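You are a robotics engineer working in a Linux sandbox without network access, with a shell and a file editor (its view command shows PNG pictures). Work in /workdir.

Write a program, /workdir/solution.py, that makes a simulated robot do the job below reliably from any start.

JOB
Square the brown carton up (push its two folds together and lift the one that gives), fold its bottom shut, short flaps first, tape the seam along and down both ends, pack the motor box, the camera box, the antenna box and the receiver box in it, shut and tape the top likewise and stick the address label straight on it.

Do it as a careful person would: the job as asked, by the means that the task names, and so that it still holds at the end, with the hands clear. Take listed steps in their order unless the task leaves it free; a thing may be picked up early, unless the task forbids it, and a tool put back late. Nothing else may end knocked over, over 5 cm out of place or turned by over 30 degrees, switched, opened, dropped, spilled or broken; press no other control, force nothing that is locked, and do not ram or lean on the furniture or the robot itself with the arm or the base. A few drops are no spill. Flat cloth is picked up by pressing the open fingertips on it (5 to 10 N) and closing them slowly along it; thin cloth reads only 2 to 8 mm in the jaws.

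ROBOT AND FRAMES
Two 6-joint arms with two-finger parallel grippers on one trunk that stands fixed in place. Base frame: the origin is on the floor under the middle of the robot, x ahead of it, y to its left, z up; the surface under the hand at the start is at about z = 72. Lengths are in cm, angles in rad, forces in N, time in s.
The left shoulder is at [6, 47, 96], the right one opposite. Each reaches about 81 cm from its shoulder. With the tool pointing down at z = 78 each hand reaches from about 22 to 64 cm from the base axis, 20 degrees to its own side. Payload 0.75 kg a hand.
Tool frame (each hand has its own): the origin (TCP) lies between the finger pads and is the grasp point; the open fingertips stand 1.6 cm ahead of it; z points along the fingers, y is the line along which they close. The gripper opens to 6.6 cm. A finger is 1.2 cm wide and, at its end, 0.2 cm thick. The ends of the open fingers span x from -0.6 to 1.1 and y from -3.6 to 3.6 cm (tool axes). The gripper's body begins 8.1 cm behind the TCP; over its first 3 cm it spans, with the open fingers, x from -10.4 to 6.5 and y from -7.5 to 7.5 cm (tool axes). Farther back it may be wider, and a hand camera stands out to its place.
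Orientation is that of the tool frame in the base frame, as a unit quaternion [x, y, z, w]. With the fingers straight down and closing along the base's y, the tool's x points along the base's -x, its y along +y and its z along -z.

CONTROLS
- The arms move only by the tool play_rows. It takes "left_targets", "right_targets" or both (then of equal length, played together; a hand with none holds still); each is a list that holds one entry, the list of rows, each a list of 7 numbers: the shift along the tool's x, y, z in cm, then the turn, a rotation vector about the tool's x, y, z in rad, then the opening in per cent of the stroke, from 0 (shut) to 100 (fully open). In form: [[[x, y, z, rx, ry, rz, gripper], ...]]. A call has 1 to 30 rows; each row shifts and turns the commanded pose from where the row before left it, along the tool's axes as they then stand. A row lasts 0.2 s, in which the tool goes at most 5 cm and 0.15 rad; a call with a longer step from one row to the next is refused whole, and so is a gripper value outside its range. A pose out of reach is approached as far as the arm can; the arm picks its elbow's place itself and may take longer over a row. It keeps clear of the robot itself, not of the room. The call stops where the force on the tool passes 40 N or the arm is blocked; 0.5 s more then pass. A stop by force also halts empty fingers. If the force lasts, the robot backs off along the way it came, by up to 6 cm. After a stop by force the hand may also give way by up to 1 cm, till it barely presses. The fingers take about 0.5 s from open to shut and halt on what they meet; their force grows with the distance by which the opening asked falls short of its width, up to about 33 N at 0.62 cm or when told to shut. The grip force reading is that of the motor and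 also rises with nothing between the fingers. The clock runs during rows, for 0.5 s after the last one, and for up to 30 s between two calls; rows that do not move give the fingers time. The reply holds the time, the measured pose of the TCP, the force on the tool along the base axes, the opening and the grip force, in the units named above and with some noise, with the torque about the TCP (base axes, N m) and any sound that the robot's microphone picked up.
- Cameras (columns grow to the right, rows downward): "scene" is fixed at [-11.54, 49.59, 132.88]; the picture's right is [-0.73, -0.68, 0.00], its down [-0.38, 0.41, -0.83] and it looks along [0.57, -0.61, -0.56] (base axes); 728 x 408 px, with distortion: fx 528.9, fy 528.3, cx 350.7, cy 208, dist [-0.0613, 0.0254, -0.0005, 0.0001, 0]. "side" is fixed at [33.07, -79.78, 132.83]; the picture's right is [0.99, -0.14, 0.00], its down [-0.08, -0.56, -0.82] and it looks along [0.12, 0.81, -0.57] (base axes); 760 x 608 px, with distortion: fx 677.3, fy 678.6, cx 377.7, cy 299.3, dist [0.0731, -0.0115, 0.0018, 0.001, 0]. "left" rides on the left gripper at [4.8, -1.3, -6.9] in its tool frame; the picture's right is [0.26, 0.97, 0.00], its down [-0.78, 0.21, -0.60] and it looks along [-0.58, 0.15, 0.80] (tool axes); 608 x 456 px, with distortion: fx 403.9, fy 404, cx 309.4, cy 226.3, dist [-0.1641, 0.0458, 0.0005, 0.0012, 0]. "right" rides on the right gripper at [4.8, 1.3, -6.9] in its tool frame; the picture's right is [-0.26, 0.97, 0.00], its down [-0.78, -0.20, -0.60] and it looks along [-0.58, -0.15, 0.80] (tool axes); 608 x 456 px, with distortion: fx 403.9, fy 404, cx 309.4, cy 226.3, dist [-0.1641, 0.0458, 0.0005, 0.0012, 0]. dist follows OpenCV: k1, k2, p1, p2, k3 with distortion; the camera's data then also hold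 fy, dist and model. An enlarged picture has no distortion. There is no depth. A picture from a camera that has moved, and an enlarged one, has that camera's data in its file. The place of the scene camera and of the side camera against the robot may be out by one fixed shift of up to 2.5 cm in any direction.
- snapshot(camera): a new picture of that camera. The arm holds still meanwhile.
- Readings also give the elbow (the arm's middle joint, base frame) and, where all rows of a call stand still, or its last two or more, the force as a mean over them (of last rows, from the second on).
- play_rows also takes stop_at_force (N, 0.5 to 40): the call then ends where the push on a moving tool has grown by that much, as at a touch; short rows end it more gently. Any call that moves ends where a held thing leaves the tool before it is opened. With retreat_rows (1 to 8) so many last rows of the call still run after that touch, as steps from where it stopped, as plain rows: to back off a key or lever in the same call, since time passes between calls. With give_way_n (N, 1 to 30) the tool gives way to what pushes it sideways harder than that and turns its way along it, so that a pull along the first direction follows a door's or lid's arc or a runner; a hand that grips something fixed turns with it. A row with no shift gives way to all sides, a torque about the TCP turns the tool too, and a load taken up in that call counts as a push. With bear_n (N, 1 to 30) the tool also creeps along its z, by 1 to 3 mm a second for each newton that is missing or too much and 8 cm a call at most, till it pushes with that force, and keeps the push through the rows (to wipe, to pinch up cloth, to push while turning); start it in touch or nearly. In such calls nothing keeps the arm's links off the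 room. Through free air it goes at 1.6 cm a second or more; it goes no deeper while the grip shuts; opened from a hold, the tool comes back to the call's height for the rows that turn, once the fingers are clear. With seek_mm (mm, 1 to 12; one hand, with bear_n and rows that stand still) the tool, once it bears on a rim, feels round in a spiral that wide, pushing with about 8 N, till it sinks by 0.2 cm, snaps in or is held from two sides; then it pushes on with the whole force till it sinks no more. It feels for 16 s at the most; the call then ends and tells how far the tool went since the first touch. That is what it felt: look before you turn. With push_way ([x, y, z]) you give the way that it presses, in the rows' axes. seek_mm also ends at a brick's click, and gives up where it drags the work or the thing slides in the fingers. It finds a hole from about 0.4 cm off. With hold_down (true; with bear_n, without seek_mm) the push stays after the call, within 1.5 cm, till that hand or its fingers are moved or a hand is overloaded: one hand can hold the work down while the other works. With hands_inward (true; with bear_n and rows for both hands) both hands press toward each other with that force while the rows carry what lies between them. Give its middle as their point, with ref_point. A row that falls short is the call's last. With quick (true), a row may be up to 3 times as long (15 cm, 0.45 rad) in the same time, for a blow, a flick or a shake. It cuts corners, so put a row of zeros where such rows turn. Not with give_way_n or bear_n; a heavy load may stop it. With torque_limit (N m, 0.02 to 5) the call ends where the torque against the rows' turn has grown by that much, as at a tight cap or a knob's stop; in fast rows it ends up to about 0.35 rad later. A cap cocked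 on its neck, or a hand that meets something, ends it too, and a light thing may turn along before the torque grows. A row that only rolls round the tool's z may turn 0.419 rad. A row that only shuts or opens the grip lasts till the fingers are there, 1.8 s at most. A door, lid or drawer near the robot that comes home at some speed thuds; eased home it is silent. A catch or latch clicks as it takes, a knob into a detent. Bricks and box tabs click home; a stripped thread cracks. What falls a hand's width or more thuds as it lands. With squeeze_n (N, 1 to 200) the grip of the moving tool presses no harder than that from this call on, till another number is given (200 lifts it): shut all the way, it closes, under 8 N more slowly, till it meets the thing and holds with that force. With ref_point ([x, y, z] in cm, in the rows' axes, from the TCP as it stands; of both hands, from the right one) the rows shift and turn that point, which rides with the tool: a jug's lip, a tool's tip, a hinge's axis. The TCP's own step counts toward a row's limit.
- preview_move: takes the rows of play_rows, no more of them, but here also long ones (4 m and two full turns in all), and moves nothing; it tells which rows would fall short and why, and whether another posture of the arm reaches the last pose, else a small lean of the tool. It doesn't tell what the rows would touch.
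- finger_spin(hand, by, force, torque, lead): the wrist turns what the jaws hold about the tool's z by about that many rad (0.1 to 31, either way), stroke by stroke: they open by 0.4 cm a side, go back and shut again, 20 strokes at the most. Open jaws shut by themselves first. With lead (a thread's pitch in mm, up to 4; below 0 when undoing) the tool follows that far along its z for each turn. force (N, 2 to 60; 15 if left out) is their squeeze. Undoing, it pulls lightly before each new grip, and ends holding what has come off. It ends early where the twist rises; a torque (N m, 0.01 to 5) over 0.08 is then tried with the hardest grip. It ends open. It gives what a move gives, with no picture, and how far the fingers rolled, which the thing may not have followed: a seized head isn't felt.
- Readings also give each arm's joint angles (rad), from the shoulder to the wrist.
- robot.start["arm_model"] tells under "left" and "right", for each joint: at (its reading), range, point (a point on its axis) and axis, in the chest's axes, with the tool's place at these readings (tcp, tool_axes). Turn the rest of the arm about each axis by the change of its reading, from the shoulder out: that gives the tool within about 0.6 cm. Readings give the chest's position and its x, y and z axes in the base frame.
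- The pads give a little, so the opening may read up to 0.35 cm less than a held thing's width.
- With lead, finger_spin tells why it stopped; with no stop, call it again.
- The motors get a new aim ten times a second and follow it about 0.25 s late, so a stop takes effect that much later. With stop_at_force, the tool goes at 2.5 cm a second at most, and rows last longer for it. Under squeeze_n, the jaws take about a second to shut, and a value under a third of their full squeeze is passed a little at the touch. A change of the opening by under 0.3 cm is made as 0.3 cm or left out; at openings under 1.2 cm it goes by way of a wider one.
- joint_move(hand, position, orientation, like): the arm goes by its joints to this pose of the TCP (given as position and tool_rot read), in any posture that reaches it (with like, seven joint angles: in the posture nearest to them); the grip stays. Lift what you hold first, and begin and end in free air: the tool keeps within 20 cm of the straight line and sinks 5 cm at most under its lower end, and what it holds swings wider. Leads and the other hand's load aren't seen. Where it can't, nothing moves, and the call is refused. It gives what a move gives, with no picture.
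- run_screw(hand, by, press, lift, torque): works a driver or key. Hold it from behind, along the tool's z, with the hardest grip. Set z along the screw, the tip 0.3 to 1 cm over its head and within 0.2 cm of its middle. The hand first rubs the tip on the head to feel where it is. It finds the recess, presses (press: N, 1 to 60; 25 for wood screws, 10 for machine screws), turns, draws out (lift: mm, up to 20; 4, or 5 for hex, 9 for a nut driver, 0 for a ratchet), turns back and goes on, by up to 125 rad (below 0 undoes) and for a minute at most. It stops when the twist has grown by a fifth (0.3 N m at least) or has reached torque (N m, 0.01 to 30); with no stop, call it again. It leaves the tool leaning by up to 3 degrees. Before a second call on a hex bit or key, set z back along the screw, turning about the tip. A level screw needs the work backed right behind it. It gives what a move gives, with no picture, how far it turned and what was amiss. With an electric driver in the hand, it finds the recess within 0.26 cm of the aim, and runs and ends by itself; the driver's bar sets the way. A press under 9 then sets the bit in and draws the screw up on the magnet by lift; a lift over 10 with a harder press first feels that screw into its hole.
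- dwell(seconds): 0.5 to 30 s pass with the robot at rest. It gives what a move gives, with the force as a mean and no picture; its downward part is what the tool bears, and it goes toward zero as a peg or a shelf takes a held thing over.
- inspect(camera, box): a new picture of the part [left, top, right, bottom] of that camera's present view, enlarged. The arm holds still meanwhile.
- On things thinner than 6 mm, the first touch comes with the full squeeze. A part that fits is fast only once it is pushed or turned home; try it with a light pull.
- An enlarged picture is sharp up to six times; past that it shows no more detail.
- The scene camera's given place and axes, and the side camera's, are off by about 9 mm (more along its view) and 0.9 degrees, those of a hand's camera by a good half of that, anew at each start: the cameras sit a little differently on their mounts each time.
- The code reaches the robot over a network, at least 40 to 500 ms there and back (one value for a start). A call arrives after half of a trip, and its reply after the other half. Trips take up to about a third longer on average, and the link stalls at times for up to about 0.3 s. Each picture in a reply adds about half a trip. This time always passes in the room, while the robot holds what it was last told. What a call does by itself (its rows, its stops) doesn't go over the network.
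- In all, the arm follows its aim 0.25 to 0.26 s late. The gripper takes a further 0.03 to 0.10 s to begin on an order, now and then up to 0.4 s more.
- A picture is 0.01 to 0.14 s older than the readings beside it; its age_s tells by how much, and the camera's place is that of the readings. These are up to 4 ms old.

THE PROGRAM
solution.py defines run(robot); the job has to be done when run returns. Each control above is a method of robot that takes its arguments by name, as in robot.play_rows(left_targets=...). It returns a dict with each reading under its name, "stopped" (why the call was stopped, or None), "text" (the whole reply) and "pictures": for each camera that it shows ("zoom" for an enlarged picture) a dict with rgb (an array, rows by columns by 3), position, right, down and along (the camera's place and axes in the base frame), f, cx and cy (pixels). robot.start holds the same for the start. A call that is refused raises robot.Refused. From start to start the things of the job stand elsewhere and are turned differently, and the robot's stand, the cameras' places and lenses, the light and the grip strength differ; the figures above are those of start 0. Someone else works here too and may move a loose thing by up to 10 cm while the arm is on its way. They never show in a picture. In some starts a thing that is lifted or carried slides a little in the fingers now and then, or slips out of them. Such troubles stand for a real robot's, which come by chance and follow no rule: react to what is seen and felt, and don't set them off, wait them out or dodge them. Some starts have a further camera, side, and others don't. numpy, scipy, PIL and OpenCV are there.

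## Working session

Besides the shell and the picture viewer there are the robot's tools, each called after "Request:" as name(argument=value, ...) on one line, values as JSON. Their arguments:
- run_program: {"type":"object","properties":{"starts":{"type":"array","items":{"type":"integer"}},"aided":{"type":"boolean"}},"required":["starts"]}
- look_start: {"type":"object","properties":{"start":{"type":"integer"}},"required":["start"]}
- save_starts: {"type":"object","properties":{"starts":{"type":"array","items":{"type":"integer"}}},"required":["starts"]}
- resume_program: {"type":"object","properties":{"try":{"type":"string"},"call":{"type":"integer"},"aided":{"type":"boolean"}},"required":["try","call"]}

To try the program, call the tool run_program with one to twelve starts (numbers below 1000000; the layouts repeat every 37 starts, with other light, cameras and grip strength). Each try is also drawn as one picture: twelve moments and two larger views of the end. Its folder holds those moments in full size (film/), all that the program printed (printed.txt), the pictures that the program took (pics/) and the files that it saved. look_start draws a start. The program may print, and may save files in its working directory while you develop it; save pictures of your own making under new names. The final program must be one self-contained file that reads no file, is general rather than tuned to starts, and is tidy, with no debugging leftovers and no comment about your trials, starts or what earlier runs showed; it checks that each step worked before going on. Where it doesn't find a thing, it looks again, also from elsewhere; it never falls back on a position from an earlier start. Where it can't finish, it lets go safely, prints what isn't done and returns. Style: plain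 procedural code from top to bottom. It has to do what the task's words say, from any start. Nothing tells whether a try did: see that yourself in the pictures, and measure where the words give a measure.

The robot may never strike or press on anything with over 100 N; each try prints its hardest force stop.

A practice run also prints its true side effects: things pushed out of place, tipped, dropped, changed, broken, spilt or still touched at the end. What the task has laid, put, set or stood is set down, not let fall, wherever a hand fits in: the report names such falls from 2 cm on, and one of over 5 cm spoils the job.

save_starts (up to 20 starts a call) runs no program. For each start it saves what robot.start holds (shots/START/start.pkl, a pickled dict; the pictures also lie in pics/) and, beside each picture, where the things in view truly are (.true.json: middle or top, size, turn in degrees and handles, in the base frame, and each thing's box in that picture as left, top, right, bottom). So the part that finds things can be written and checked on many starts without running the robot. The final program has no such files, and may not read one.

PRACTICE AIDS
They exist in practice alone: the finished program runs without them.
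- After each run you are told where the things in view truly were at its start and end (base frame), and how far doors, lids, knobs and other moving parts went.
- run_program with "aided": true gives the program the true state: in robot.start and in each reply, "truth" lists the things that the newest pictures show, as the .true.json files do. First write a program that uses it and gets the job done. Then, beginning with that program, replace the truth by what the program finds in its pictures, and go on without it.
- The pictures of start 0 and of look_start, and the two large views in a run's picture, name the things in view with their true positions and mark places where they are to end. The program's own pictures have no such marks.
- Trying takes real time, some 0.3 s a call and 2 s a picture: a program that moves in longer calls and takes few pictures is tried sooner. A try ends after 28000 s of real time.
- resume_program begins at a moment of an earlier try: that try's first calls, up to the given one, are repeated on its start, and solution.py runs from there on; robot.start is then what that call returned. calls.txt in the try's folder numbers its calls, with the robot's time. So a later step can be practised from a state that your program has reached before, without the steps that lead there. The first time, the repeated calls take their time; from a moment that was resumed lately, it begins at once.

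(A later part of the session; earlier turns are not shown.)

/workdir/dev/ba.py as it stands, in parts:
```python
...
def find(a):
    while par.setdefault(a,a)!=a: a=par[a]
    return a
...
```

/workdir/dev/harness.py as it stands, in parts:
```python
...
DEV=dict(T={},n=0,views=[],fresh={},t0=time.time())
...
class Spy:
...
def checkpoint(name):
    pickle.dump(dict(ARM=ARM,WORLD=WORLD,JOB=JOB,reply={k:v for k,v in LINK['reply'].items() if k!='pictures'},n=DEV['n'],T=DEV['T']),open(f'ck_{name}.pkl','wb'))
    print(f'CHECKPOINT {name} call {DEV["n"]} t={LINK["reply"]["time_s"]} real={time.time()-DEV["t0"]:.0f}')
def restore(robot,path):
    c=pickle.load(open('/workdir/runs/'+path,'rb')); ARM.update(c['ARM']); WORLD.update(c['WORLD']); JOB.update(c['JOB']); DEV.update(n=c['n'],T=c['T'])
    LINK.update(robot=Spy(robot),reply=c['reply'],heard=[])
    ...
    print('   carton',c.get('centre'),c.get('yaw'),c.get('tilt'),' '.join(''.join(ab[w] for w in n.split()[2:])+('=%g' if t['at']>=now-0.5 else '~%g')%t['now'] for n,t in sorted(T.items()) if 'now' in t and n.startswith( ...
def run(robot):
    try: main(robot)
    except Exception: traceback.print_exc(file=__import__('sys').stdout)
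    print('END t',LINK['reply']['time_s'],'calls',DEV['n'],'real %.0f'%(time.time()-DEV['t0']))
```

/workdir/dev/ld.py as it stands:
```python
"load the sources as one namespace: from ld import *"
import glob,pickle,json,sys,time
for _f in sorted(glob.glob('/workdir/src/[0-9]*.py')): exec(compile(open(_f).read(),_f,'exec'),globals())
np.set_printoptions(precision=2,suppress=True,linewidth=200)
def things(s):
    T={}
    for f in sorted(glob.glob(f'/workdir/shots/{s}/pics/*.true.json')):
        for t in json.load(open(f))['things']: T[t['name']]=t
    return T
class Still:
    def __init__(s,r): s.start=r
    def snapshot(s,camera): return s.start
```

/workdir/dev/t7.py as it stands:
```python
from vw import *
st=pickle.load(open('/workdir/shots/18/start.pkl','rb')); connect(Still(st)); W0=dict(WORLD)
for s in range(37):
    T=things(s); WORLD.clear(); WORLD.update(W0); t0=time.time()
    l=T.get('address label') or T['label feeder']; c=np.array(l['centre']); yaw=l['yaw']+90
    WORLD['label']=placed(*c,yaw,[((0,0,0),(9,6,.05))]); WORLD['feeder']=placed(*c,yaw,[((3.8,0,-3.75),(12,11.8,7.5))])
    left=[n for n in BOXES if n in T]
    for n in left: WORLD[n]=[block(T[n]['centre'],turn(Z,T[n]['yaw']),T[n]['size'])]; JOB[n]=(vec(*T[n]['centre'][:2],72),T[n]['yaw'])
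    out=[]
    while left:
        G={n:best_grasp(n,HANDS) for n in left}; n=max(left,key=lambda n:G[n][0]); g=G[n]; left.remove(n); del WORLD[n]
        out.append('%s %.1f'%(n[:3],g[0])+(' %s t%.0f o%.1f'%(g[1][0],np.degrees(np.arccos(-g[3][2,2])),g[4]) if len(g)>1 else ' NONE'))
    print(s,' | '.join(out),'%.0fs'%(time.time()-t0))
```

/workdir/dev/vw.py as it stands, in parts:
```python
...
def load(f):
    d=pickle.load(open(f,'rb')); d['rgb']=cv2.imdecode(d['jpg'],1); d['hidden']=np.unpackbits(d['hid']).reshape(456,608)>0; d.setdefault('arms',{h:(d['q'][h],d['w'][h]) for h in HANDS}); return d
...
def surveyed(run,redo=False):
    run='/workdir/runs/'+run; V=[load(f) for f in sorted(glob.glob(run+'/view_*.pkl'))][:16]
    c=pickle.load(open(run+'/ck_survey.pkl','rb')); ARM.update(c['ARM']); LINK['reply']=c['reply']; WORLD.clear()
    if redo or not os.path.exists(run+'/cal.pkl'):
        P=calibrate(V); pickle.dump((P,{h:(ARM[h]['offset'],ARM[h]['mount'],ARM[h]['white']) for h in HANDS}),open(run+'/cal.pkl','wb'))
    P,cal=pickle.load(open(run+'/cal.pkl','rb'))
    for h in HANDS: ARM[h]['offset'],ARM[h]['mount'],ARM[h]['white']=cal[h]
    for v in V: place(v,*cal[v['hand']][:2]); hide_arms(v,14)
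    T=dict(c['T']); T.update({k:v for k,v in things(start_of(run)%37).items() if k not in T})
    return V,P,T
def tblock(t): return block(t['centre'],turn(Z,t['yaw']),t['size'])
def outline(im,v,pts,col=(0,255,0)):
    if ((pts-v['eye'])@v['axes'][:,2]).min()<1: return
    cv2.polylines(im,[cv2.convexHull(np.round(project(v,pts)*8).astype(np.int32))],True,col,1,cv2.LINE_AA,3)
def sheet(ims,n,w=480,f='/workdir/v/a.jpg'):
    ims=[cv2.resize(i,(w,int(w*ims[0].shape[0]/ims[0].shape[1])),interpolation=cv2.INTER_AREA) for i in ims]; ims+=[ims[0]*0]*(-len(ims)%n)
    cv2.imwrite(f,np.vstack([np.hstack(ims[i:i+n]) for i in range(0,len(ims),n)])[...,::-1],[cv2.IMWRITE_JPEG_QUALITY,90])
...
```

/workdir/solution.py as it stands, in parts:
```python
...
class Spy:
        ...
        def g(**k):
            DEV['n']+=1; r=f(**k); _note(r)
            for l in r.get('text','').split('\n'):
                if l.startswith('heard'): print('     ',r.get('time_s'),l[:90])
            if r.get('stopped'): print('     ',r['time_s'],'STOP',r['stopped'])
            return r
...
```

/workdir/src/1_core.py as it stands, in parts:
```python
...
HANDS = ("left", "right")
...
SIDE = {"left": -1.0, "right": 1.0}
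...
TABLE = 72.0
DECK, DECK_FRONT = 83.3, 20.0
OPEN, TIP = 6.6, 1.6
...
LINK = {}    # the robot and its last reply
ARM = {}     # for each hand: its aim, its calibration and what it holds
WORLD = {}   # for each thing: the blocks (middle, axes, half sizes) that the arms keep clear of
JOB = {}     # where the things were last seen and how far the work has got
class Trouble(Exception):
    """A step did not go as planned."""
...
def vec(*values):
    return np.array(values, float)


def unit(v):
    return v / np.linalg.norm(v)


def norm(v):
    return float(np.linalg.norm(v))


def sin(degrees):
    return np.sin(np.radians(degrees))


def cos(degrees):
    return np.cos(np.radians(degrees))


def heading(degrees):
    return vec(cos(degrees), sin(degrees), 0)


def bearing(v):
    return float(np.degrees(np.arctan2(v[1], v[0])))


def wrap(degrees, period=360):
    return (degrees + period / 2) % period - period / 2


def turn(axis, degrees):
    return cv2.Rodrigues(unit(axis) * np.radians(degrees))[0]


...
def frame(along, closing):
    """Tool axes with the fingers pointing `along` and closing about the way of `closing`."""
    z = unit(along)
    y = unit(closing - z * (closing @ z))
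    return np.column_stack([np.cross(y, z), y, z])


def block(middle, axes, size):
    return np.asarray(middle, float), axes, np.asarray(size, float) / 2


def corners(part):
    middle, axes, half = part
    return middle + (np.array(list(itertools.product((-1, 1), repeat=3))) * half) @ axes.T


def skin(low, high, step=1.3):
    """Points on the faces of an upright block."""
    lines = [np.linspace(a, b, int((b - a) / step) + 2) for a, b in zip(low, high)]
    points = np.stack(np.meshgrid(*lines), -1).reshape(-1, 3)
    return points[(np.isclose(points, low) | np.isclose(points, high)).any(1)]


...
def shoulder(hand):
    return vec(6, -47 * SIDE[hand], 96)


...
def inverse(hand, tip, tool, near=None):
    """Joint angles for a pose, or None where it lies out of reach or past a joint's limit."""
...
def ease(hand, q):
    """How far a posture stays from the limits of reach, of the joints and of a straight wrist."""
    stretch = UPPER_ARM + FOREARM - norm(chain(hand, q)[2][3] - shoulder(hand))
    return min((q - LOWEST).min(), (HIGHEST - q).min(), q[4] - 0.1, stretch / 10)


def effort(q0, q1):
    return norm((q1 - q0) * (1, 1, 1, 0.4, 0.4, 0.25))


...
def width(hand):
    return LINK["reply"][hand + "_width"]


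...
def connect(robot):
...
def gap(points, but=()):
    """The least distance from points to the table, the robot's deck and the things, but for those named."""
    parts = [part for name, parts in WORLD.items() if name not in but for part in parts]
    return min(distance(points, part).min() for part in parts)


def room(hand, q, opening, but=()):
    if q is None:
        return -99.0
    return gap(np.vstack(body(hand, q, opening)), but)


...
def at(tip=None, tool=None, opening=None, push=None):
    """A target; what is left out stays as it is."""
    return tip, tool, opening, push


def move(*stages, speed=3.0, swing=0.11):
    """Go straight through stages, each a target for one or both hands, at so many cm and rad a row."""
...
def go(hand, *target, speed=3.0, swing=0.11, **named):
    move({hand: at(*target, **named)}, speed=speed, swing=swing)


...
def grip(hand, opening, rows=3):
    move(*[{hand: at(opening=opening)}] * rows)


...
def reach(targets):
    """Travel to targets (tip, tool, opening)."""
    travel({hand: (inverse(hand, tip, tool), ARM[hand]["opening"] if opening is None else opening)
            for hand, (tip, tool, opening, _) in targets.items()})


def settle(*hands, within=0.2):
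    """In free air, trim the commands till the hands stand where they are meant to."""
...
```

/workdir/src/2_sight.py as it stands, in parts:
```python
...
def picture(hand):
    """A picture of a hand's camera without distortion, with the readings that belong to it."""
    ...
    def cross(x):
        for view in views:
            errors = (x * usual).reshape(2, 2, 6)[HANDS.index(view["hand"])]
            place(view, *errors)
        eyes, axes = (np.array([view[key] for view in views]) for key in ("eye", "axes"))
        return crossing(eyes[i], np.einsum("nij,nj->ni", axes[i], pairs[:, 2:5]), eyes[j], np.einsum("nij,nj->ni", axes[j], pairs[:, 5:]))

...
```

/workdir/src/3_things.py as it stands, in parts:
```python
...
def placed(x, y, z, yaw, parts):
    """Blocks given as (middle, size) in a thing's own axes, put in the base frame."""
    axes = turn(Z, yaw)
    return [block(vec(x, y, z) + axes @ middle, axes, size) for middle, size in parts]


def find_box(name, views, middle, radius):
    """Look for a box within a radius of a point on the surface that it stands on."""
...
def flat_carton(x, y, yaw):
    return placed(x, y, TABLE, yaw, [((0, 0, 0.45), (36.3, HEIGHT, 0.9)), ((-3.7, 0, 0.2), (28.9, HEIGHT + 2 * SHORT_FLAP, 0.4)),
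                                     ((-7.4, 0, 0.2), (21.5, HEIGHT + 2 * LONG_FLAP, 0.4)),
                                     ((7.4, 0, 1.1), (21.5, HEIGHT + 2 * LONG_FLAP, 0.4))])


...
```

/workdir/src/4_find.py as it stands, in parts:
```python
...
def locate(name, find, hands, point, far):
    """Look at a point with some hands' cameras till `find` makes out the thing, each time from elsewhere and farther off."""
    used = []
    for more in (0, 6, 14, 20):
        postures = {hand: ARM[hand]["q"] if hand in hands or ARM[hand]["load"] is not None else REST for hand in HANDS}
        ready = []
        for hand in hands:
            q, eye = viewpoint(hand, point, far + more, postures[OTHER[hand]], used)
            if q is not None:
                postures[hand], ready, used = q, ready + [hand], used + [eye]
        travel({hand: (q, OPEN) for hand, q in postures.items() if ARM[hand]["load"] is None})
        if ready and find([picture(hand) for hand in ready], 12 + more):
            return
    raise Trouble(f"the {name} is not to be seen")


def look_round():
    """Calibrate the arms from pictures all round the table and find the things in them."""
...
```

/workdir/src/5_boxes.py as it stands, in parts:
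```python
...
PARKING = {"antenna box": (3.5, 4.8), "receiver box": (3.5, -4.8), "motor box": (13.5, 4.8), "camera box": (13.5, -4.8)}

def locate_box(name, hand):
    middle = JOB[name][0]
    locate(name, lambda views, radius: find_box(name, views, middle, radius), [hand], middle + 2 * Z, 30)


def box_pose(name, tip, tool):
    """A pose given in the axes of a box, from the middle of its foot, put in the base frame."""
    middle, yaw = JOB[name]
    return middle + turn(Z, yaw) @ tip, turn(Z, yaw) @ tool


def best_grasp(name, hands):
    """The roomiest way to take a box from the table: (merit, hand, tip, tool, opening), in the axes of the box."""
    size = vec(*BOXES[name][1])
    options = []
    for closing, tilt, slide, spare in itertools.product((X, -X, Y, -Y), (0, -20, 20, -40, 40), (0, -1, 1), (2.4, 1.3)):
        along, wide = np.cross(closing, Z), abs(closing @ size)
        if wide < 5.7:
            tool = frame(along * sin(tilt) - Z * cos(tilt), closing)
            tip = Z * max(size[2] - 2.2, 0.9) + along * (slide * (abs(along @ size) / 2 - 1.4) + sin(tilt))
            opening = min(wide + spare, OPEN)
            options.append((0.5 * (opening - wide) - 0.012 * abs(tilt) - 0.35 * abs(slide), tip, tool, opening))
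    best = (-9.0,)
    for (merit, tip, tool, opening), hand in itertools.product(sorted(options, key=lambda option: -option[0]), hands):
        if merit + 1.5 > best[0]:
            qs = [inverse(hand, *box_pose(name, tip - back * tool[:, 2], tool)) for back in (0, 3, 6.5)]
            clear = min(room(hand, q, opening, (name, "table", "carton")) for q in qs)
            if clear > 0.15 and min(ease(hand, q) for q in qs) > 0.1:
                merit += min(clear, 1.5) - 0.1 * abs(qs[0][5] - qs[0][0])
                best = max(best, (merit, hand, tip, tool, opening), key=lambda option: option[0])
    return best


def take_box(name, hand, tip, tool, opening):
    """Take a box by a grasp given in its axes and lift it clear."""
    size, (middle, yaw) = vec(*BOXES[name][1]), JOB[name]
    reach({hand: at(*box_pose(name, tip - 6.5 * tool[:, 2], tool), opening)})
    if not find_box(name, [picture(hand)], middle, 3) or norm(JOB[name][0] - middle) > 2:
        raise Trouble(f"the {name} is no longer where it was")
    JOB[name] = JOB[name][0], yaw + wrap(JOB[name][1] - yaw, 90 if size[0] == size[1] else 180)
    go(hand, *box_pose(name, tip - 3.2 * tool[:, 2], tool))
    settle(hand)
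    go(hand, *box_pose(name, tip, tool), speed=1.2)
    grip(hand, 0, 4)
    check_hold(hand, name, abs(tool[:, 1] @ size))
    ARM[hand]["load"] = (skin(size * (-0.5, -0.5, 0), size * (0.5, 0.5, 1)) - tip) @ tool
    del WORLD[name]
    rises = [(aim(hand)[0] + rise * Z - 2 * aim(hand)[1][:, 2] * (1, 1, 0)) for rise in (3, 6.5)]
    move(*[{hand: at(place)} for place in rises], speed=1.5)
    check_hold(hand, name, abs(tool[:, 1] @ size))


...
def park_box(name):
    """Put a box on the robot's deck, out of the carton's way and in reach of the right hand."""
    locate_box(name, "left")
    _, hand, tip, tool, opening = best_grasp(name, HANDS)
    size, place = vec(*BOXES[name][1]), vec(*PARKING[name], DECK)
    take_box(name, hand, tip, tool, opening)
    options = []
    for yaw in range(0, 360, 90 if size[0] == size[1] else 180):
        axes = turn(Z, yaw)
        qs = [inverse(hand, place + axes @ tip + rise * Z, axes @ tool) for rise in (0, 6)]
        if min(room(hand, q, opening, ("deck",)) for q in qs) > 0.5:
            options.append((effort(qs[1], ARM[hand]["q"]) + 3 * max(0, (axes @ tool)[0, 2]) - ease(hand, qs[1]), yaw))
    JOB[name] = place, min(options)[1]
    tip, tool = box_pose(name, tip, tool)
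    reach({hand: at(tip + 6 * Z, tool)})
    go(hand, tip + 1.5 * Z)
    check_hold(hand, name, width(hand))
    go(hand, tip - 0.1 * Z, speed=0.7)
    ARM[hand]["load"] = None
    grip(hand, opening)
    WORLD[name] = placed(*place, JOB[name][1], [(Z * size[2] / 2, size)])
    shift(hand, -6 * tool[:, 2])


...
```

```bash
cd /workdir/dev && python3 - <<'E'
from vw import *
for s in range(37):
    T=things(s)
    for n in BOXES:
        if n in T:
            c=np.array(T[n]['centre']); d={h:(c-shoulder(h))[:2] for h in HANDS}
            if min(norm(x) for x in d.values())>56: print(s,n,c[:2],' '.join('%s dist %.0f off %.0f'%(h,norm(x),abs(wrap(bearing(x)-T[n]['yaw'],180))) for h,x in d.items()))
E
```

```text
1 receiver box [49.9  8.8] left dist 58 off 61 right dist 71 off 26
2 receiver box [47.1  4.9] left dist 59 off 30 right dist 66 off 52
3 camera box [51.9  1.7] left dist 64 off 54 right dist 67 off 34
3 receiver box [42.1  3.7] left dist 56 off 82 right dist 62 off 23
4 camera box [63.7  9.4] left dist 69 off 53 right dist 81 off 50
4 antenna box [54.6  8.3] left dist 62 off 51 right dist 74 off 37
5 receiver box [49.4  8.2] left dist 58 off 17 right dist 70 off 77
6 receiver box [51.4 13. ] left dist 57 off 1 right dist 75 off 89
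7 receiver box [43.7  1.3] left dist 59 off 3 right dist 61 off 75
9 camera box [50.5  6.1] left dist 60 off 46 right dist 69 off 41
10 antenna box [51.8  4.8] left dist 62 off 43 right dist 69 off 45
11 receiver box [40.8  0.7] left dist 58 off 55 right dist 59 off 52
12 receiver box [52.6  0. ] left dist 66 off 45 right dist 66 off 45
14 receiver box [53.8 -0.4] left dist 67 off 62 right dist 67 off 27
15 receiver box [58.2  4.4] left dist 67 off 28 right dist 73 off 68
16 camera box [53.7  7.8] left dist 62 off 66 right dist 73 off 26
16 antenna box [61.2 -8.7] left dist 78 off 84 right dist 67 off 16
16 receiver box [48.  -2.7] left dist 65 off 69 right dist 61 off 14
17 antenna box [55.8 16.3] left dist 59 off 6 right dist 81 off 78
19 motor box [41.1  1.4] left dist 58 off 34 right dist 60 off 72
21 motor box [49.1  8.8] left dist 58 off 21 right dist 71 off 65
21 antenna box [49.3 -2.2] left dist 66 off 45 right dist 62 off 40
21 receiver box [41.  -2.5] left dist 61 off 27 right dist 57 off 46
24 camera box [53.2  9.5] left dist 60 off 75 right dist 74 off 17
25 antenna box [46.6  7.2] left dist 57 off 8 right dist 68 off 89
26 receiver box [45.7  5.7] left dist 57 off 46 right dist 66 off 53
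27 receiver box [47.8  0.4] left dist 63 off 11 right dist 63 off 72
28 receiver box [45.7  2.8] left dist 59 off 35 right dist 64 off 46
31 antenna box [60.  3.] left dist 70 off 89 right dist 74 off 9
32 camera box [46.2  0.7] left dist 61 off 16 right dist 62 off 65
33 receiver box [47.5  4.9] left dist 59 off 27 right dist 66 off 57
34 motor box [52.8 11.9] left dist 58 off 17 right dist 75 off 72
36 receiver box [50.  4.] left dist 62 off 55 right dist 67 off 38
```

```bash
cd /workdir && python3 - <<'E'
p='src/5_boxes.py'; s=open(p).read()
old=s[s.index('def best_grasp('):s.index('def take_box(')]
new='''def best_grasp(name):
    """The roomiest way to take a box from the table: (merit, hand, tip, tool, opening), in the axes of the box."""
    size = vec(*BOXES[name][1])
    options = []
    for across, skew, tilt, slide, spare in itertools.product((X, -X, Y, -Y), (0, -18, 18), (0, -20, 20, -35, 35, -48, 48, -60, 60),
                                                              (0, -1, 1), (2.4, 1.3)):
        closing, along = turn(Z, skew) @ across, np.cross(across, Z)
        wide = abs(across @ size) / cos(skew) + 2 * abs(sin(skew))
        if wide < 5.7:
            tool = frame(np.cross(closing, Z) * sin(tilt) - Z * cos(tilt), closing)
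            tip = Z * max(size[2] - 2.2, 0.9) + along * slide * (abs(along @ size) / 2 - 1.4) + tool[:, 2] * (1, 1, 0)
            opening = min(wide + spare, OPEN)
            options.append((0.5 * (opening - wide) - 0.012 * abs(tilt) - 0.35 * abs(slide) - 0.02 * abs(skew), tip, tool, opening))
    best = (-9.0, None, None, None, None)
    for (merit, tip, tool, opening), hand in itertools.product(sorted(options, key=lambda option: -option[0]), HANDS):
        if merit + 1.5 > best[0]:
            qs = [inverse(hand, *box_pose(name, tip + rise * unit(Z - tool[:, 2]), tool)) for rise in (0, 3, 6)]
            if all(q is not None and ease(hand, q) > 0.1 for q in qs):
                clear = min(room(hand, q, opening, (name, "table", "carton")) for q in qs)
                if clear > 0.15 and room(hand, qs[0], opening, set(WORLD) - {"table"}) > 0.5:
                    merit += min(clear, 1.5) - 0.1 * abs(qs[0][5] - qs[0][0])
                    best = max(best, (merit, hand, tip, tool, opening), key=lambda option: option[0])
    return best


'''
s=s.replace(old,new).replace('best_grasp(name, HANDS)','best_grasp(name)')
open(p,'w').write(s)
E
cd dev; sed -i 's/best_grasp(n,HANDS)/best_grasp(n)/; s/if len(g)>1/if g[1]/; s/    print(s,/    if any("NONE" in o or float(o.split()[1])<1.6 for o in out): print(s,/' t7.py; python3 t7.py
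```

```text
4 rec 2.5 l t0 o6.6 | ant 2.2 l t35 o6.2 | mot 2.2 l t0 o6.6 | cam -9.0 NONE 1s
10 rec 2.6 l t0 o6.6 | cam 2.5 l t0 o6.6 | mot 2.1 l t0 o6.6 | ant 0.4 l t35 o6.6 2s
12 ant 2.5 l t20 o6.2 | cam 2.3 l t20 o6.6 | mot 2.2 l t0 o6.6 | rec 1.2 r t35 o6.6 1s
13 rec 2.5 l t0 o6.6 | cam 2.4 l t0 o6.6 | mot 2.2 l t0 o6.6 | ant 1.4 l t20 o6.6 2s
15 ant 2.7 l t0 o6.2 | cam 2.6 l t0 o6.6 | mot 2.2 l t0 o6.6 | rec -9.0 NONE 1s
17 cam 2.6 l t0 o6.6 | rec 2.4 l t0 o6.6 | mot 2.2 l t0 o6.6 | ant 0.4 l t20 o6.6 2s
20 rec 2.5 l t0 o6.6 | cam 2.4 l t0 o6.6 | mot 2.1 l t0 o6.6 | ant 1.2 l t20 o6.6 2s
23 ant 2.5 l t0 o6.2 | rec 2.5 l t0 o6.6 | mot 2.2 l t0 o6.6 | cam 1.2 l t35 o6.6 3s
24 rec 2.5 l t0 o6.6 | mot 2.1 l t0 o6.6 | ant 2.0 l t20 o6.2 | cam 1.0 l t20 o6.6 2s
27 ant 2.3 r t0 o6.2 | mot 2.2 l t0 o6.6 | cam 2.1 r t35 o6.6 | rec 1.1 l t20 o6.6 1s
31 cam 2.5 l t0 o6.6 | rec 2.5 l t0 o6.6 | mot 2.2 l t0 o6.6 | ant -9.0 NONE 1s
33 cam 2.6 l t0 o6.6 | ant 2.6 l t0 o6.2 | mot 2.1 l t0 o6.6 | rec 0.9 l t0 o6.6 2s
```

```bash
cd /workdir/dev && python3 - <<'E'
from vw import *
st=pickle.load(open('/workdir/shots/18/start.pkl','rb'))
ims=[]
for s,n in ((4,'camera box'),(10,'antenna box'),(15,'receiver box'),(17,'antenna box'),(31,'antenna box'),(33,'receiver box')):
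    T=things(s); k=12; im=np.full((40*k,40*k,3),255,'u1'); c=np.array(T[n]['centre'])
    P=lambda p:np.int32([(c[1]+20-p[:,1])*k,(c[0]+20-p[:,0])*k]).T.copy()
    for m,t in T.items():
        if m in BOXES or 'label' in m: cv2.polylines(im,[cv2.convexHull(P(corners(tblock(t))))],True,(255,0,0) if m==n else (0,0,0),2)
    for h in HANDS: cv2.line(im,*map(tuple,P(np.array([c,shoulder(h)])).tolist()),(0,160,0),1)
    cv2.putText(im,f'{s} {c[:2]}',(5,20),0,0.6,(0,0,255),2); ims.append(im)
sheet(ims,3,400)
E
```

```text
(no output)
```

View /workdir/v/a.jpg

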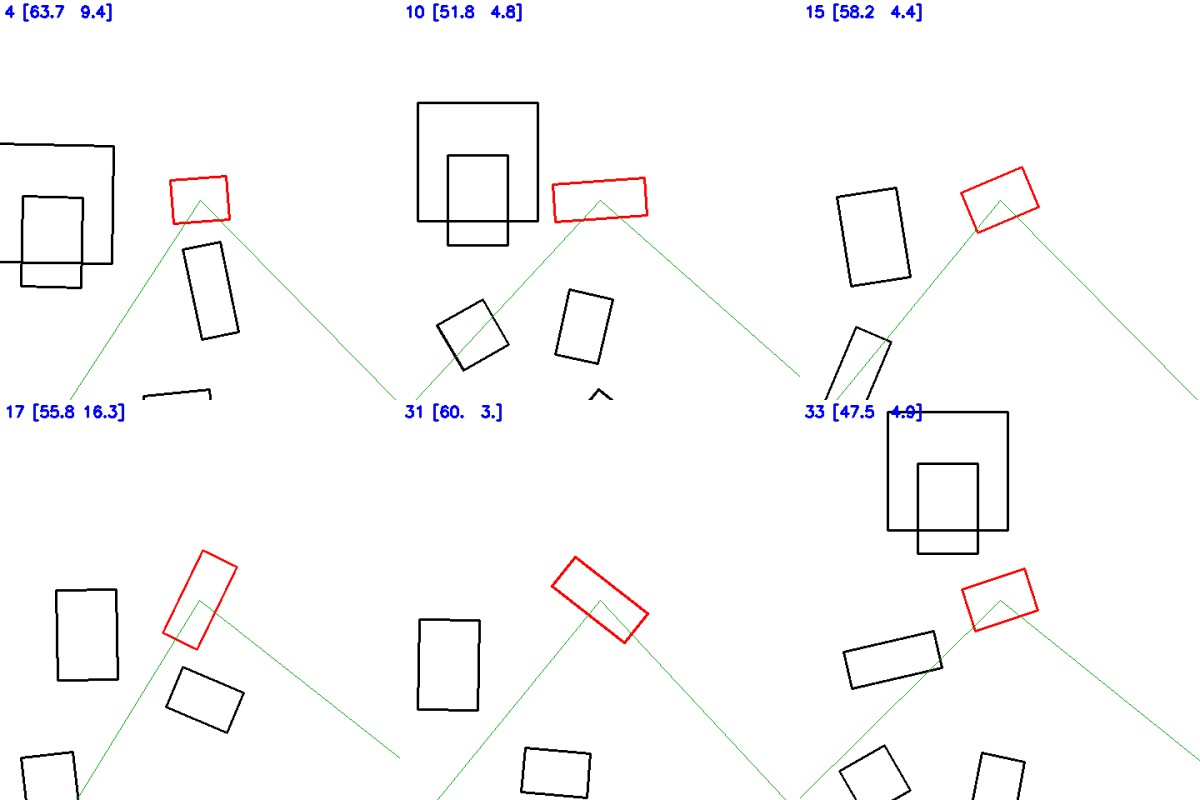

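```bash
cd /workdir/dev && cat > t8.py <<'E'
from vw import *
st=pickle.load(open('/workdir/shots/18/start.pkl','rb')); connect(Still(st))
for s,name,hand,across in ((4,'camera box','left',X),(15,'receiver box','left',Y),(17,'antenna box','left',Y),(31,'antenna box','right',Y)):
    T=things(s); l=T['address label']; c=np.array(l['centre']); yaw=l['yaw']+90
    WORLD['label']=placed(*c,yaw,[((0,0,0),(9,6,.05))]); WORLD['feeder']=placed(*c,yaw,[((3.8,0,-3.75),(12,11.8,7.5))])
    JOB[name]=(vec(*T[name]['centre'][:2],72),T[name]['yaw']); size=vec(*BOXES[name][1]); print(s,c,yaw)
    for f in (1,-1):
      for tilt in (20,35,48,60,-20,-35,-48,-60):
        closing=f*across; tool=frame(np.cross(closing, Z) * sin(tilt) - Z * cos(tilt), closing); tip=Z * max(size[2] - 2.2, 0.9)+ tool[:, 2] * (1, 1, 0)
        qs=[inverse(hand, *box_pose(name, tip + rise * unit(Z - tool[:, 2]), tool)) for rise in (0, 3, 6)]
        if qs[0] is not None: print('  ',f,tilt,qs[0],[q is not None and round(ease(hand,q),2) for q in qs],{n:round(room(hand,qs[0],6.6,set(WORLD)-{n}),1) for n in WORLD})
E
python3 t8.py | sed 's/np.float64//g'
```

```text
4 [59.5 24.2 79.5] -1.0
15 [54.5 17.  79.5] 9.0
   1 -35 [0.59 1.15 0.84 0.52 0.69 2.23] [(0.07), (0.17), (0.25)] {'table': (0.6), 'deck': (19.2), 'label': (0.1), 'feeder': (-2.7)}
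   1 -48 [0.55 1.1  1.06 1.11 0.5  1.64] [(0.12), (0.21), (0.31)] {'table': (-0.7), 'deck': (19.9), 'label': (0.1), 'feeder': (-3.3)}
   1 -60 [0.52 1.13 1.16 1.72 0.55 1.04] [(0.09), (0.19), (0.29)] {'table': (-4.0), 'deck': (19.1), 'label': (-0.0), 'feeder': (-3.6)}
   -1 35 [ 0.59  1.15  0.84  0.52  0.69 -0.91] [(0.07), (0.17), (0.25)] {'table': (0.6), 'deck': (19.2), 'label': (1.1), 'feeder': (-1.6)}
   -1 48 [ 0.55  1.1   1.06  1.11  0.5  -1.5 ] [(0.12), (0.21), (0.31)] {'table': (0.5), 'deck': (19.9), 'label': (0.1), 'feeder': (-2.1)}
   -1 60 [ 0.52  1.13  1.16  1.72  0.55 -2.11] [(0.09), (0.19), (0.29)] {'table': (-0.3), 'deck': (19.1), 'label': (0.1), 'feeder': (-3.0)}
17 [52.3 27.6 79.5] 1.0
   1 20 [ 0.57  0.88  1.3  -0.07  0.61  0.16] [(0.34), (0.41), (0.49)] {'table': (0.7), 'deck': (23.2), 'label': (0.9), 'feeder': (-1.6)}
   1 35 [ 0.58  0.82  1.56 -0.42  0.17  0.51] [(0.07), (0.1), (0.14)] {'table': (0.6), 'deck': (20.7), 'label': (0.1), 'feeder': (-2.3)}
   1 48 [ 0.59  0.83  1.7  -2.72  0.24  2.82] [(0.14), (0.13), (0.11)] {'table': (0.5), 'deck': (17.6), 'label': (-0.0), 'feeder': (-2.5)}
   -1 -20 [ 0.57  0.88  1.3  -0.07  0.61 -2.98] [(0.07), (0.07), (0.07)] {'table': (0.7), 'deck': (20.2), 'label': (0.9), 'feeder': (-1.6)}
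   -1 -35 [ 0.58  0.82  1.56 -0.42  0.17 -2.63] [(0.07), (0.1), (0.14)] {'table': (0.6), 'deck': (18.4), 'label': (0.1), 'feeder': (-2.3)}
   -1 -48 [ 0.59  0.83  1.7  -2.72  0.24 -0.32] [(0.14), (0.13), (0.11)] {'table': (-0.7), 'deck': (17.3), 'label': (-0.0), 'feeder': (-2.5)}
   -1 -60 [ 0.6   0.89  1.78 -2.92  0.58 -0.12] [(0.14), (0.15), (0.16)] {'table': (-4.0), 'deck': (14.8), 'label': (0.0), 'feeder': (-2.4)}
31 [53.5 18.1 79.5] -1.0
```

```bash
cd /workdir && python3 - <<'E'
p='src/5_boxes.py'; s=open(p).read()
old=s[s.index('def locate_box('):]
new='''def locate_box(name, hands):
    middle = JOB[name][0]
    hand = min(hands, key=lambda hand: norm(middle - shoulder(hand)) + 5 * SIDE[hand])
    locate(name, lambda views, radius: find_box(name, views, middle, radius), [hand], middle + 2 * Z, 30)


def box_pose(place, tip, tool):
    """A pose given in the axes of a box that stands at a place (middle of its foot, yaw), put in the base frame."""
    middle, yaw = place
    return middle + turn(Z, yaw) @ tip, turn(Z, yaw) @ tool


def above(tip, tool, rise):
    """A pose on the way out from a pose: half upward, half backward."""
    return tip + rise * unit(Z - tool[:, 2]), tool


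def clearance(hand, poses, opening, but):
    """The least room that a hand has in some poses; far below zero where it cannot take one of them."""
    qs = [inverse(hand, tip, tool) for tip, tool in poses]
    if any(q is None or ease(hand, q) < 0.06 for q in qs) or np.abs(np.diff(qs, axis=0)).max(initial=0) > 0.6:
        return -99.0
    if room(hand, qs[0], opening, set(WORLD) - {"table"}) < 0.4:
        return -99.0
    return min(room(hand, q, opening, (*but, "table")) for q in qs)


def best_grasp(name, place):
    """The roomiest way to take a box from the table: (merit, hand, tip, tool, opening), in the axes of the box."""
    size = vec(*BOXES[name][1])
    options = []
    for across, skew, tilt, slide, spare in itertools.product((X, -X, Y, -Y), (0, -18, 18), (0, -20, 20, -35, 35, -48, 48),
                                                              (0, -1, 1), (2.4, 1.3)):
        closing, along = turn(Z, skew) @ across, np.cross(across, Z)
        wide = abs(across @ size) / cos(skew) + 2 * abs(sin(skew))
        if wide < 5.7:
            tool = frame(np.cross(closing, Z) * sin(tilt) - Z * cos(tilt), closing)
            tip = Z * max(size[2] - 2.2, 0.95) + along * slide * (abs(along @ size) / 2 - 1.4) + tool[:, 2] * (1, 1, 0)
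            opening = min(wide + spare, OPEN)
            options.append((0.5 * (opening - wide) - 0.01 * abs(tilt) - 0.25 * abs(slide) - 0.02 * abs(skew), tip, tool, opening))
    best = (-9.0, None, None, None, None)
    for (merit, tip, tool, opening), hand in itertools.product(sorted(options, key=lambda option: -option[0]), HANDS):
        if merit + 1.5 > best[0]:
            clear = clearance(hand, [above(*box_pose(place, tip, tool), rise) for rise in (0, 3, 6)], opening, (name, "carton"))
            if clear > 0.15:
                merit += min(clear, 1.5) - 0.1 * (box_pose(place, tip, tool)[1][:, 0] @ vec(1, 0, 1) > 0)
                best = max(best, (merit, hand, tip, tool, opening), key=lambda option: option[0])
    return best


def best_push(name):
    """The push that brings a box to the best place for a grasp: (merit there, hand, tool, from, to)."""
    (middle, yaw), size = JOB[name], vec(*BOXES[name][1])
    points = middle + skin(size * (-0.5, -0.5, 0), size * (0.5, 0.5, 1)) @ turn(Z, yaw).T
    best = (-9.0, None, None, None, None)
    for way in map(heading, range(0, 360, 30)):
        if middle[0] + 6 * way[0] < min(middle[0], 38) or min(gap(points + k * way, (name, "table", "carton")) for k in (2, 4, 6)) < 0.8:
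            continue
        rim = (size[:2] / 2 / (np.abs(way @ turn(Z, yaw))[:2] + 1e-6)).min()
        pushes = []
        for hand, tilt, azimuth, roll in itertools.product(HANDS, (10, 25, 38, 48), (-50, -25, 0, 25, 50), (0, 90, -90)):
            lean = bearing(middle - shoulder(hand)) + azimuth
            tool = frame(heading(lean) * sin(tilt) - Z * cos(tilt), heading(lean + 90 + roll))
            start = middle + Z - (rim + 1.5 + max(0, -way @ tool[:, 2]) * 1.5 * size[2]) * way
            poses = [above(start, tool, rise) for rise in (0, 3, 6)] + [(start + 4 * way, tool), (start + 7.5 * way, tool)]
            clear = clearance(hand, poses, 0, (name, "carton"))
            if clear > 0.8 and clearance(hand, poses[:2], 0, ("carton",)) > 0.3:
                pushes.append((min(clear, 2) - 0.02 * tilt, hand, tool, start, start + 7.5 * way))
        if pushes:
            merit = best_grasp(name, (middle + 5 * way, yaw))[0] - 0.5 * (gap(points + 5 * way, set(WORLD) - {"carton"}) < 0.5)
            best = max(best, (merit, *max(pushes, key=lambda push: push[0])[1:]), key=lambda option: option[0])
    return best


def push_box(hand, tool, start, end):
    reach({hand: at(*above(start, tool, 6), 0)})
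    go(hand, *above(start, tool, 1.5))
    settle(hand)
    move({hand: at(start)}, {hand: at(end)}, speed=1.2)
    move({hand: at(end + unit(start - end))}, {hand: at(*above(end + unit(start - end), tool, 6))})


def take_box(name, hand, tip, tool, opening):
    """Take a box by a grasp given in its axes and lift it clear."""
    size, (middle, yaw) = vec(*BOXES[name][1]), JOB[name]
    reach({hand: at(*above(*box_pose(JOB[name], tip, tool), 6), opening)})
    if not find_box(name, [picture(hand)], middle, 3) or norm(JOB[name][0] - middle) > 2:
        raise Trouble(f"the {name} is no longer where it was")
    JOB[name] = JOB[name][0], yaw + wrap(JOB[name][1] - yaw, 90 if size[0] == size[1] else 180)
    grasp = box_pose(JOB[name], tip, tool)
    go(hand, *above(*grasp, 3))
    settle(hand)
    go(hand, *grasp, speed=1.2)
    grip(hand, 0, 4)
    check_hold(hand, name)
    ARM[hand]["load"] = (skin(size * (-0.5, -0.5, 0), size * (0.5, 0.5, 1)) - tip) @ tool
    del WORLD[name]
    go(hand, *above(*grasp, 6), speed=1.5)
    check_hold(hand, name)


def check_hold(hand, name):
    if width(hand) < 2:
        ARM[hand]["load"] = None
        raise Trouble(f"the {hand} hand does not hold the {name}")


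def park_box(name):
    """Put a box on the robot's deck, out of the carton's way and in reach of the right hand."""
    for pushes in range(4):
        locate_box(name, HANDS)
        merit, hand, tip, tool, opening = best_grasp(name, JOB[name])
        better, *push = best_push(name) if merit < 1.6 and pushes < 3 else (merit,)
        if better < merit + 0.4:
            break
        push_box(*push)
    if hand is None:
        raise Trouble(f"no hand can get at the {name}")
    take_box(name, hand, tip, tool, opening)
    size, options = vec(*BOXES[name][1]), []
    for yaw in range(0, 360, 90 if size[0] == size[1] else 180):
        place = vec(*PARKING[name], DECK), yaw
        poses = [above(*box_pose(place, tip, tool), rise) for rise in (0, 6)]
        if clearance(hand, poses, opening, ("deck",)) > 0.5:
            options.append((effort(inverse(hand, *poses[1]), ARM[hand]["q"]) + 3 * max(0, poses[1][1][0, 2]), yaw))
    JOB[name] = vec(*PARKING[name], DECK), min(options)[1]
    tip, tool = box_pose(JOB[name], tip, tool)
    reach({hand: at(tip + 6 * Z, tool)})
    go(hand, tip + 1.5 * Z)
    go(hand, tip - 0.1 * Z, speed=0.7)
    check_hold(hand, name)
    ARM[hand]["load"] = None
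    grip(hand, opening)
    WORLD[name] = placed(*JOB[name][0], JOB[name][1], [(Z * size[2] / 2, size)])
    go(hand, *above(tip, tool, 6))


def park_boxes():
    while names := [name for name in BOXES if JOB[name][0][2] == TABLE]:
        park_box(max(names, key=lambda name: best_grasp(name, JOB[name])[0]))


'''
s=s.replace(old,new)
open(p,'w').write(s)
E
cd dev; cat > t7.py <<'E'
from vw import *
st=pickle.load(open('/workdir/shots/18/start.pkl','rb')); connect(Still(st)); W0=dict(WORLD)
for s in range(37):
    T=things(s); WORLD.clear(); WORLD.update(W0); t0=time.time()
    l=T.get('address label') or T['label feeder']; c=np.array(l['centre']); yaw=l['yaw']+90
    WORLD['label']=placed(*c,yaw,[((0,0,0),(9,6,.05))]); WORLD['feeder']=placed(*c,yaw,[((3.8,0,-3.75),(12,11.8,7.5))])
    t=T.get('brown carton') or dict(centre=[42,-15,72],yaw=-90); WORLD['carton']=flat_carton(*(np.array(t['centre'])+7.6*heading(t['yaw']))[:2],t['yaw'])
    left=[n for n in BOXES if n in T]
    for n in left: WORLD[n]=[block(T[n]['centre'],turn(Z,T[n]['yaw']),T[n]['size'])]; JOB[n]=(vec(*T[n]['centre'][:2],72),T[n]['yaw'])
    out=[]
    while left:
        G={n:best_grasp(n,JOB[n]) for n in left}; n=max(left,key=lambda n:G[n][0]); g=G[n]; left.remove(n)
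        if g[0]<1.6:
            p=best_push(n); out.append('%s %.1f push %.1f %s'%(n[:3],g[0],p[0],p[1] and (p[1],round(bearing(p[4]-p[3])))))
        del WORLD[n]
        if g[1]:
            P=[clearance(g[1],[above(*box_pose((vec(*PARKING[n],DECK),y),g[2],g[3]),r) for r in (0,6)],g[4],('deck',)) for y in (0,180)]
            if max(P)<1: out.append(f'{n} cannot park')
    if out: print(s,' | '.join(out),'%.0fs'%(time.time()-t0))
E
python3 t7.py
```

```text
4 cam -9.0 push -9.0 None 2s
15 rec -9.0 push -9.0 None 2s
17 ant 0.6 push 1.9 ('left', -30) 5s
20 ant 1.5 push 2.5 ('left', 90) 3s
23 cam 1.4 push -9.0 None 3s
24 cam 1.1 push 2.6 ('left', 180) 3s
27 rec 1.5 push 2.4 ('left', 180) 3s
33 rec 1.3 push 2.6 ('right', 150) 4s
```

```bash
cd /workdir && python3 - <<'E'
p='src/5_boxes.py'; s=open(p).read()
old=s[s.index('    for across, skew, tilt, slide, spare in'):s.index('    best = (-9.0, None, None, None, None)\n    for (merit')]
new='''    for across, skew, roll, tilt, slide, spare in itertools.product(
            (X, -X, Y, -Y), (0, -18, 18), (0, -13, 13), (0, -20, 20, -35, 35, -48, 48), (0, -1, 1), (2.4, 1.3)):
        closing, along = turn(Z, skew) @ across, np.cross(across, Z)
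        wide = abs(across @ size) / cos(skew) / cos(roll) + 2 * abs(sin(skew))
        if wide < 5.8:
            tool = turn(along, roll) @ frame(np.cross(closing, Z) * sin(tilt) - Z * cos(tilt), closing)
            opening = min(wide + spare, OPEN)
            tip = (Z * max(size[2] - 2.2, 0.95, 0.8 + opening / 2 * abs(sin(roll)))
                   + along * (slide * (abs(along @ size) / 2 - 1.4) + along @ tool[:, 2]))
            awkward = 0.01 * abs(tilt) + 0.25 * abs(slide) + 0.02 * abs(skew) + 0.04 * abs(roll)
            options.append((0.5 * (opening - wide) - awkward, tip, tool, opening))
'''
s=s.replace(old,new)
open(p,'w').write(s)
E
cd dev; python3 t7.py
```

```text
4 cam -0.3 push -9.0 None 3s
15 rec -0.3 push -9.0 None 3s
17 ant 1.3 push 2.0 ('left', -30) 4s
20 ant 1.5 push 2.5 ('left', 90) 4s
23 cam 1.4 push -9.0 None 4s
```

```bash
cd /workdir && python3 - <<'E'
p='dev/harness.py'; s=open(p).read()
s=s.replace('''def run(robot):''','''def now(): return LINK['reply']['time_s']
def _watch(fn,key,truth,period,off=lambda t:0,dyaw=0):
    f=globals()[fn]
    def g(*a):
        t0=time.process_time(); ok=f(*a); k=key or a[0]; t=DEV['T'].get(truth or k)
        if not ok: print('    ',now(),fn,k,'NOT FOUND q=%.2f'%DEV.get('q',9))
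        elif t: print('    ',now(),k,'err',(JOB[k][0]-t['centre']-off(t))[:2].round(1),'yaw %.1f'%wrap(JOB[k][1]-t['yaw']-dyaw,90 if k=='motor box' else period),'q=%.2f'%DEV.get('q',9),'cpu %.1f'%(time.process_time()-t0),'' if (truth or k) in DEV['fresh'] else '(old)')
        return ok
    globals()[fn]=g
_fit=fit
def fit(*a,**k):
    r=_fit(*a,**k); DEV['q']=r[1]; return r
_watch('find_box',None,None,180); _watch('find_flat_carton','flat carton','brown carton',360,lambda t:7.6*heading(t['yaw']))
_watch('find_label','label','address label',360,dyaw=90); _watch('find_gun','gun','red tape gun',360)
def run(robot):''')
open(p,'w').write(s)
E
cat > dev/m2.py <<'E'
def main(robot):
    connect(Spy(robot))
    look_round()
    checkpoint('found')
    park_boxes()
    checkpoint('parked')
E
dev/mk dev/m2.py
```

```text
03:08:55
```

Request:
run_program(starts=[0], aided=true)

```text
start 0: the program ran to its end; ended at 56 s after 28 calls; force stops 0; side effects: none; picture: runs/054_start0/film.png
truly, at the start (base frame, cm): brown carton middle [44.3, -10.8, 72.2], turned -108.0 degrees; motor box middle [37.4, 23.9, 74.0], turned 157.0 degrees; brown carton inside top [40.1, -9.4, 79.8], turned -108.0 degrees; camera box middle [31.3, 6.9, 73.8], turned 117.0 degrees; antenna box middle [46.6, 22.0, 73.4], turned -79.0 degrees; receiver box middle [41.0, 9.2, 73.2], turned 88.0 degrees; address label middle [56.1, 13.2, 79.5], turned -66.0 degrees; label feeder middle [59.6, 14.8, 75.7], turned -66.0 degrees; brown carton left bottom flap middle [37.3, -4.9, 72.8], turned to 0.0 degrees (shut 90.0, open 0.0); brown carton back bottom flap middle [31.3, -22.4, 73.1], turned to 0.0 degrees (shut 90.0, open 0.0); brown carton front bottom flap middle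 [35.9, -8.1, 72.2], turned to 0.0 degrees (shut 90.0, open 0.0); brown carton back wall middle [39.8, -25.1, 73.1], turned to 178.0 degrees (shut 90.0, open 0.0); brown carton right bottom flap middle [30.6, -25.8, 72.4], turned to -0.0 degrees (shut 90.0, open 0.0); brown carton left wall middle [45.4, -7.5, 72.8], turned to 2.0 degrees (shut 90.0, open 0.0); brown carton right wall middle [38.7, -28.4, 72.4], turned to 2.0 degrees (shut 90.0, open 0.0); brown carton back top flap middle [48.2, -27.8, 73.1], turned to 0.0 degrees (shut 90.0, open 0.0)
truly, at the end (base frame, cm): brown carton middle [44.3, -10.8, 72.2], turned -108.0 degrees; motor box middle [37.4, 23.9, 74.0], turned 157.0 degrees; brown carton inside top [40.1, -9.4, 79.8], turned -108.0 degrees; camera box middle [31.3, 6.9, 73.8], turned 117.0 degrees; antenna box middle [46.6, 22.0, 73.4], turned -79.0 degrees; receiver box middle [41.0, 9.2, 73.2], turned 88.0 degrees; address label middle [56.1, 13.2, 79.5], turned -66.0 degrees; label feeder middle [59.6, 14.8, 75.7], turned -66.0 degrees; brown carton left bottom flap middle [37.3, -4.9, 72.8], turned to 0.0 degrees (shut 90.0, open 0.0); brown carton left wall middle [45.4, -7.5, 72.8], turned to 2.0 degrees (shut 90.0, open 0.0); brown carton front bottom flap middle [35.9, -8.1, 72.2], turned to 0.0 degrees (shut 90.0, open 0.0); brown carton left top flap middle [53.5, -10.1, 72.8], turned to 0.0 degrees (shut 90.0, open 0.0); brown carton front top flap middle [52.8, -13.5, 72.2], turned to 0.0 degrees (shut 90.0, open 0.0); brown carton right wall middle [38.7, -28.4, 72.4], turned to 2.0 degrees (shut 90.0, open 0.0); brown carton back wall middle [39.8, -25.1, 73.1], turned to 178.0 degrees (shut 90.0, open 0.0); brown carton right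 top flap middle [46.8, -31.0, 72.4], turned to -0.0 degrees (shut 90.0, open 0.0)
truly, parts that move: brown carton left bottom flap turns from 90 (shut) to 0 (open) degrees: 0 at the start, 0 to 0 on the way, 0 at the end; brown carton back bottom flap turns from 90 (shut) to 0 (open) degrees: 0 at the start, 0 to 0 on the way, 0 at the end; brown carton front bottom flap turns from 90 (shut) to 0 (open) degrees: 0 at the start, 0 to 0 on the way, 0 at the end; brown carton back wall turns from 90 (shut) to 0 (open) degrees: 178 at the start, 178 to 178 on the way, 178 at the end; brown carton right bottom flap turns from 90 (shut) to 0 (open) degrees: -0 at the start, -0 to -0 on the way, -0 at the end; brown carton left wall turns from 90 (shut) to 0 (open) degrees: 2 at the start, 2 to 2 on the way, 2 at the end; brown carton right wall turns from 90 (shut) to 0 (open) degrees: 2 at the start, 2 to 2 on the way, 2 at the end; brown carton back top flap turns from 90 (shut) to 0 (open) degrees: 0 at the start, 0 to 0 on the way, 0 at the end
     29.1 label err [-0.5  0.9] yaw 1.7 q=0.88 cpu 0.9 
     29.1 gun err [0.3 0.6] yaw 0.7 q=0.84 cpu 0.8 (old)
     29.1 flat carton err [-0.   0.8] yaw 1.0 q=0.96 cpu 1.2 
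     29.1 motor box err [-0.7  0.6] yaw 1.7 q=0.16 cpu 0.4 
     29.1 camera box err [-0.4  0.4] yaw 1.1 q=0.27 cpu 0.4 
     29.1 antenna box err [-0.5  0.7] yaw 1.6 q=0.32 cpu 0.5 
     29.1 receiver box err [-0.4  0.6] yaw 0.7 q=0.18 cpu 0.4 
CHECKPOINT found call 24 t=29.1 real=42
     50.6 antenna box err [-0.4  0.6] yaw 1.1 q=0.32 cpu 0.1 
     56.3 find_box antenna box NOT FOUND q=0.09
Traceback (most recent call last):
  File "solution.py", line 1101, in run
    try: main(robot)
         ~~~~^^^^^^^
  File "solution.py", line 1108, in main
    park_boxes()
    ~~~~~~~~~~^^
  File "solution.py", line 1039, in park_boxes
    park_box(max(names, key=lambda name: best_grasp(name, JOB[name])[0]))
    ~~~~~~~~^^^^^^^^^^^^^^^^^^^^^^^^^^^^^^^^^^^^^^^^^^^^^^^^^^^^^^^^^^^^^
  File "solution.py", line 1018, in park_box
    take_box(name, hand, tip, tool, opening)
    ~~~~~~~~^^^^^^^^^^^^^^^^^^^^^^^^^^^^^^^^
  File "solution.py", line 987, in take_box
    raise Trouble(f"the {name} is no longer where it was")
<run_path>.Trouble: the antenna box is no longer where it was
END t 56.3 calls 28 real 56
```

```bash
cd /workdir && cat > dev/sv.py <<'E'
#!/usr/bin/env python3
"sv.py RUN [first [count [step]]] : recorded views with the WORLD of the following view drawn in"
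from vw import *
run=glob.glob('/workdir/runs/'+sys.argv[1]+'*')[0]; fs=sorted(glob.glob(run+'/view_*.pkl')); a=[int(x) for x in sys.argv[2:]]+[None]*3
V=[load(f) for f in fs]; idx=list(range(len(V))); idx=idx[a[0]:] if a[0] is None or a[0]<=0 else [i for i in idx if V[i]['n']>=a[0]]; idx=idx[::a[2]][:a[1] or 12]; ims=[]
for i in idx:
    v=V[i]; im=v['rgb'].copy(); im[v['hidden']]=im[v['hidden']]*0.6+np.array([0,0,50]); W=next((w for w in V[i+1:] if w['t']>v['t']),v)['WORLD']
    if not os.environ.get('RAW'):
      for n,ps in W.items():
        if n not in('table','deck','unseen'):
            for p in ps: outline(im,v,corners(p))
    else: im=v['rgb'].copy()
    cv2.putText(im,'%d %s t%s'%(v['n'],v['hand'][0],v['t']),(4,22),0,0.8,(255,255,0),2); ims.append(im)
sheet(ims,min(len(ims),4 if len(ims)>6 else 3 if len(ims)>4 or len(ims)==3 else 2),400 if len(ims)>6 else 500)
E
chmod +x dev/sv.py; cd dev; ./sv.py 054 -2
```

```text
(no output)
```

View /workdir/v/a.jpg

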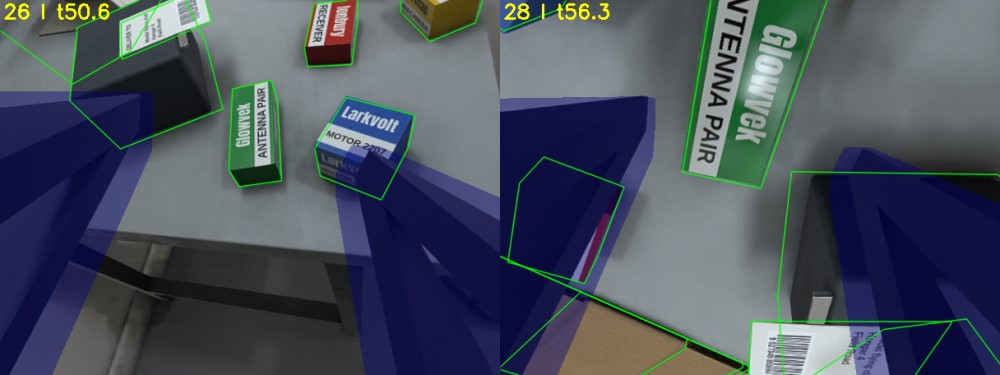

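```bash
cd /workdir && python3 - <<'E'
p='src/4_find.py'; s=open(p).read()
s=s.replace('''        if ready and find([picture(hand) for hand in ready], 12 + more):
            return
''','''        views = [picture(hand) for hand in ready]
        if views and find(views, 12 + more):
            return views
''')
open(p,'w').write(s)
p='src/5_boxes.py'; s=open(p).read()
s=s.replace('''    locate(name, lambda views, radius: find_box''','''    return locate(name, lambda views, radius: find_box''')
s=s.replace('def take_box(name, hand,','def take_box(name, views, hand,').replace('find_box(name, [picture(hand)], middle, 3) or norm(JOB[name][0] - middle) > 2','find_box(name, views + [picture(hand)], middle, 3) or norm(JOB[name][0] - middle) > 1.2')
s=s.replace('        locate_box(name, HANDS)','        views = locate_box(name, HANDS)').replace('    take_box(name, hand, tip','    take_box(name, views, hand, tip')
open(p,'w').write(s)
E
cat > dev/m3.py <<'E'
def main(robot):
    restore(robot,'054_start0/ck_found.pkl')
    park_boxes()
    checkpoint('parked')
E
dev/mk dev/m3.py
```

```text
03:10:49
```

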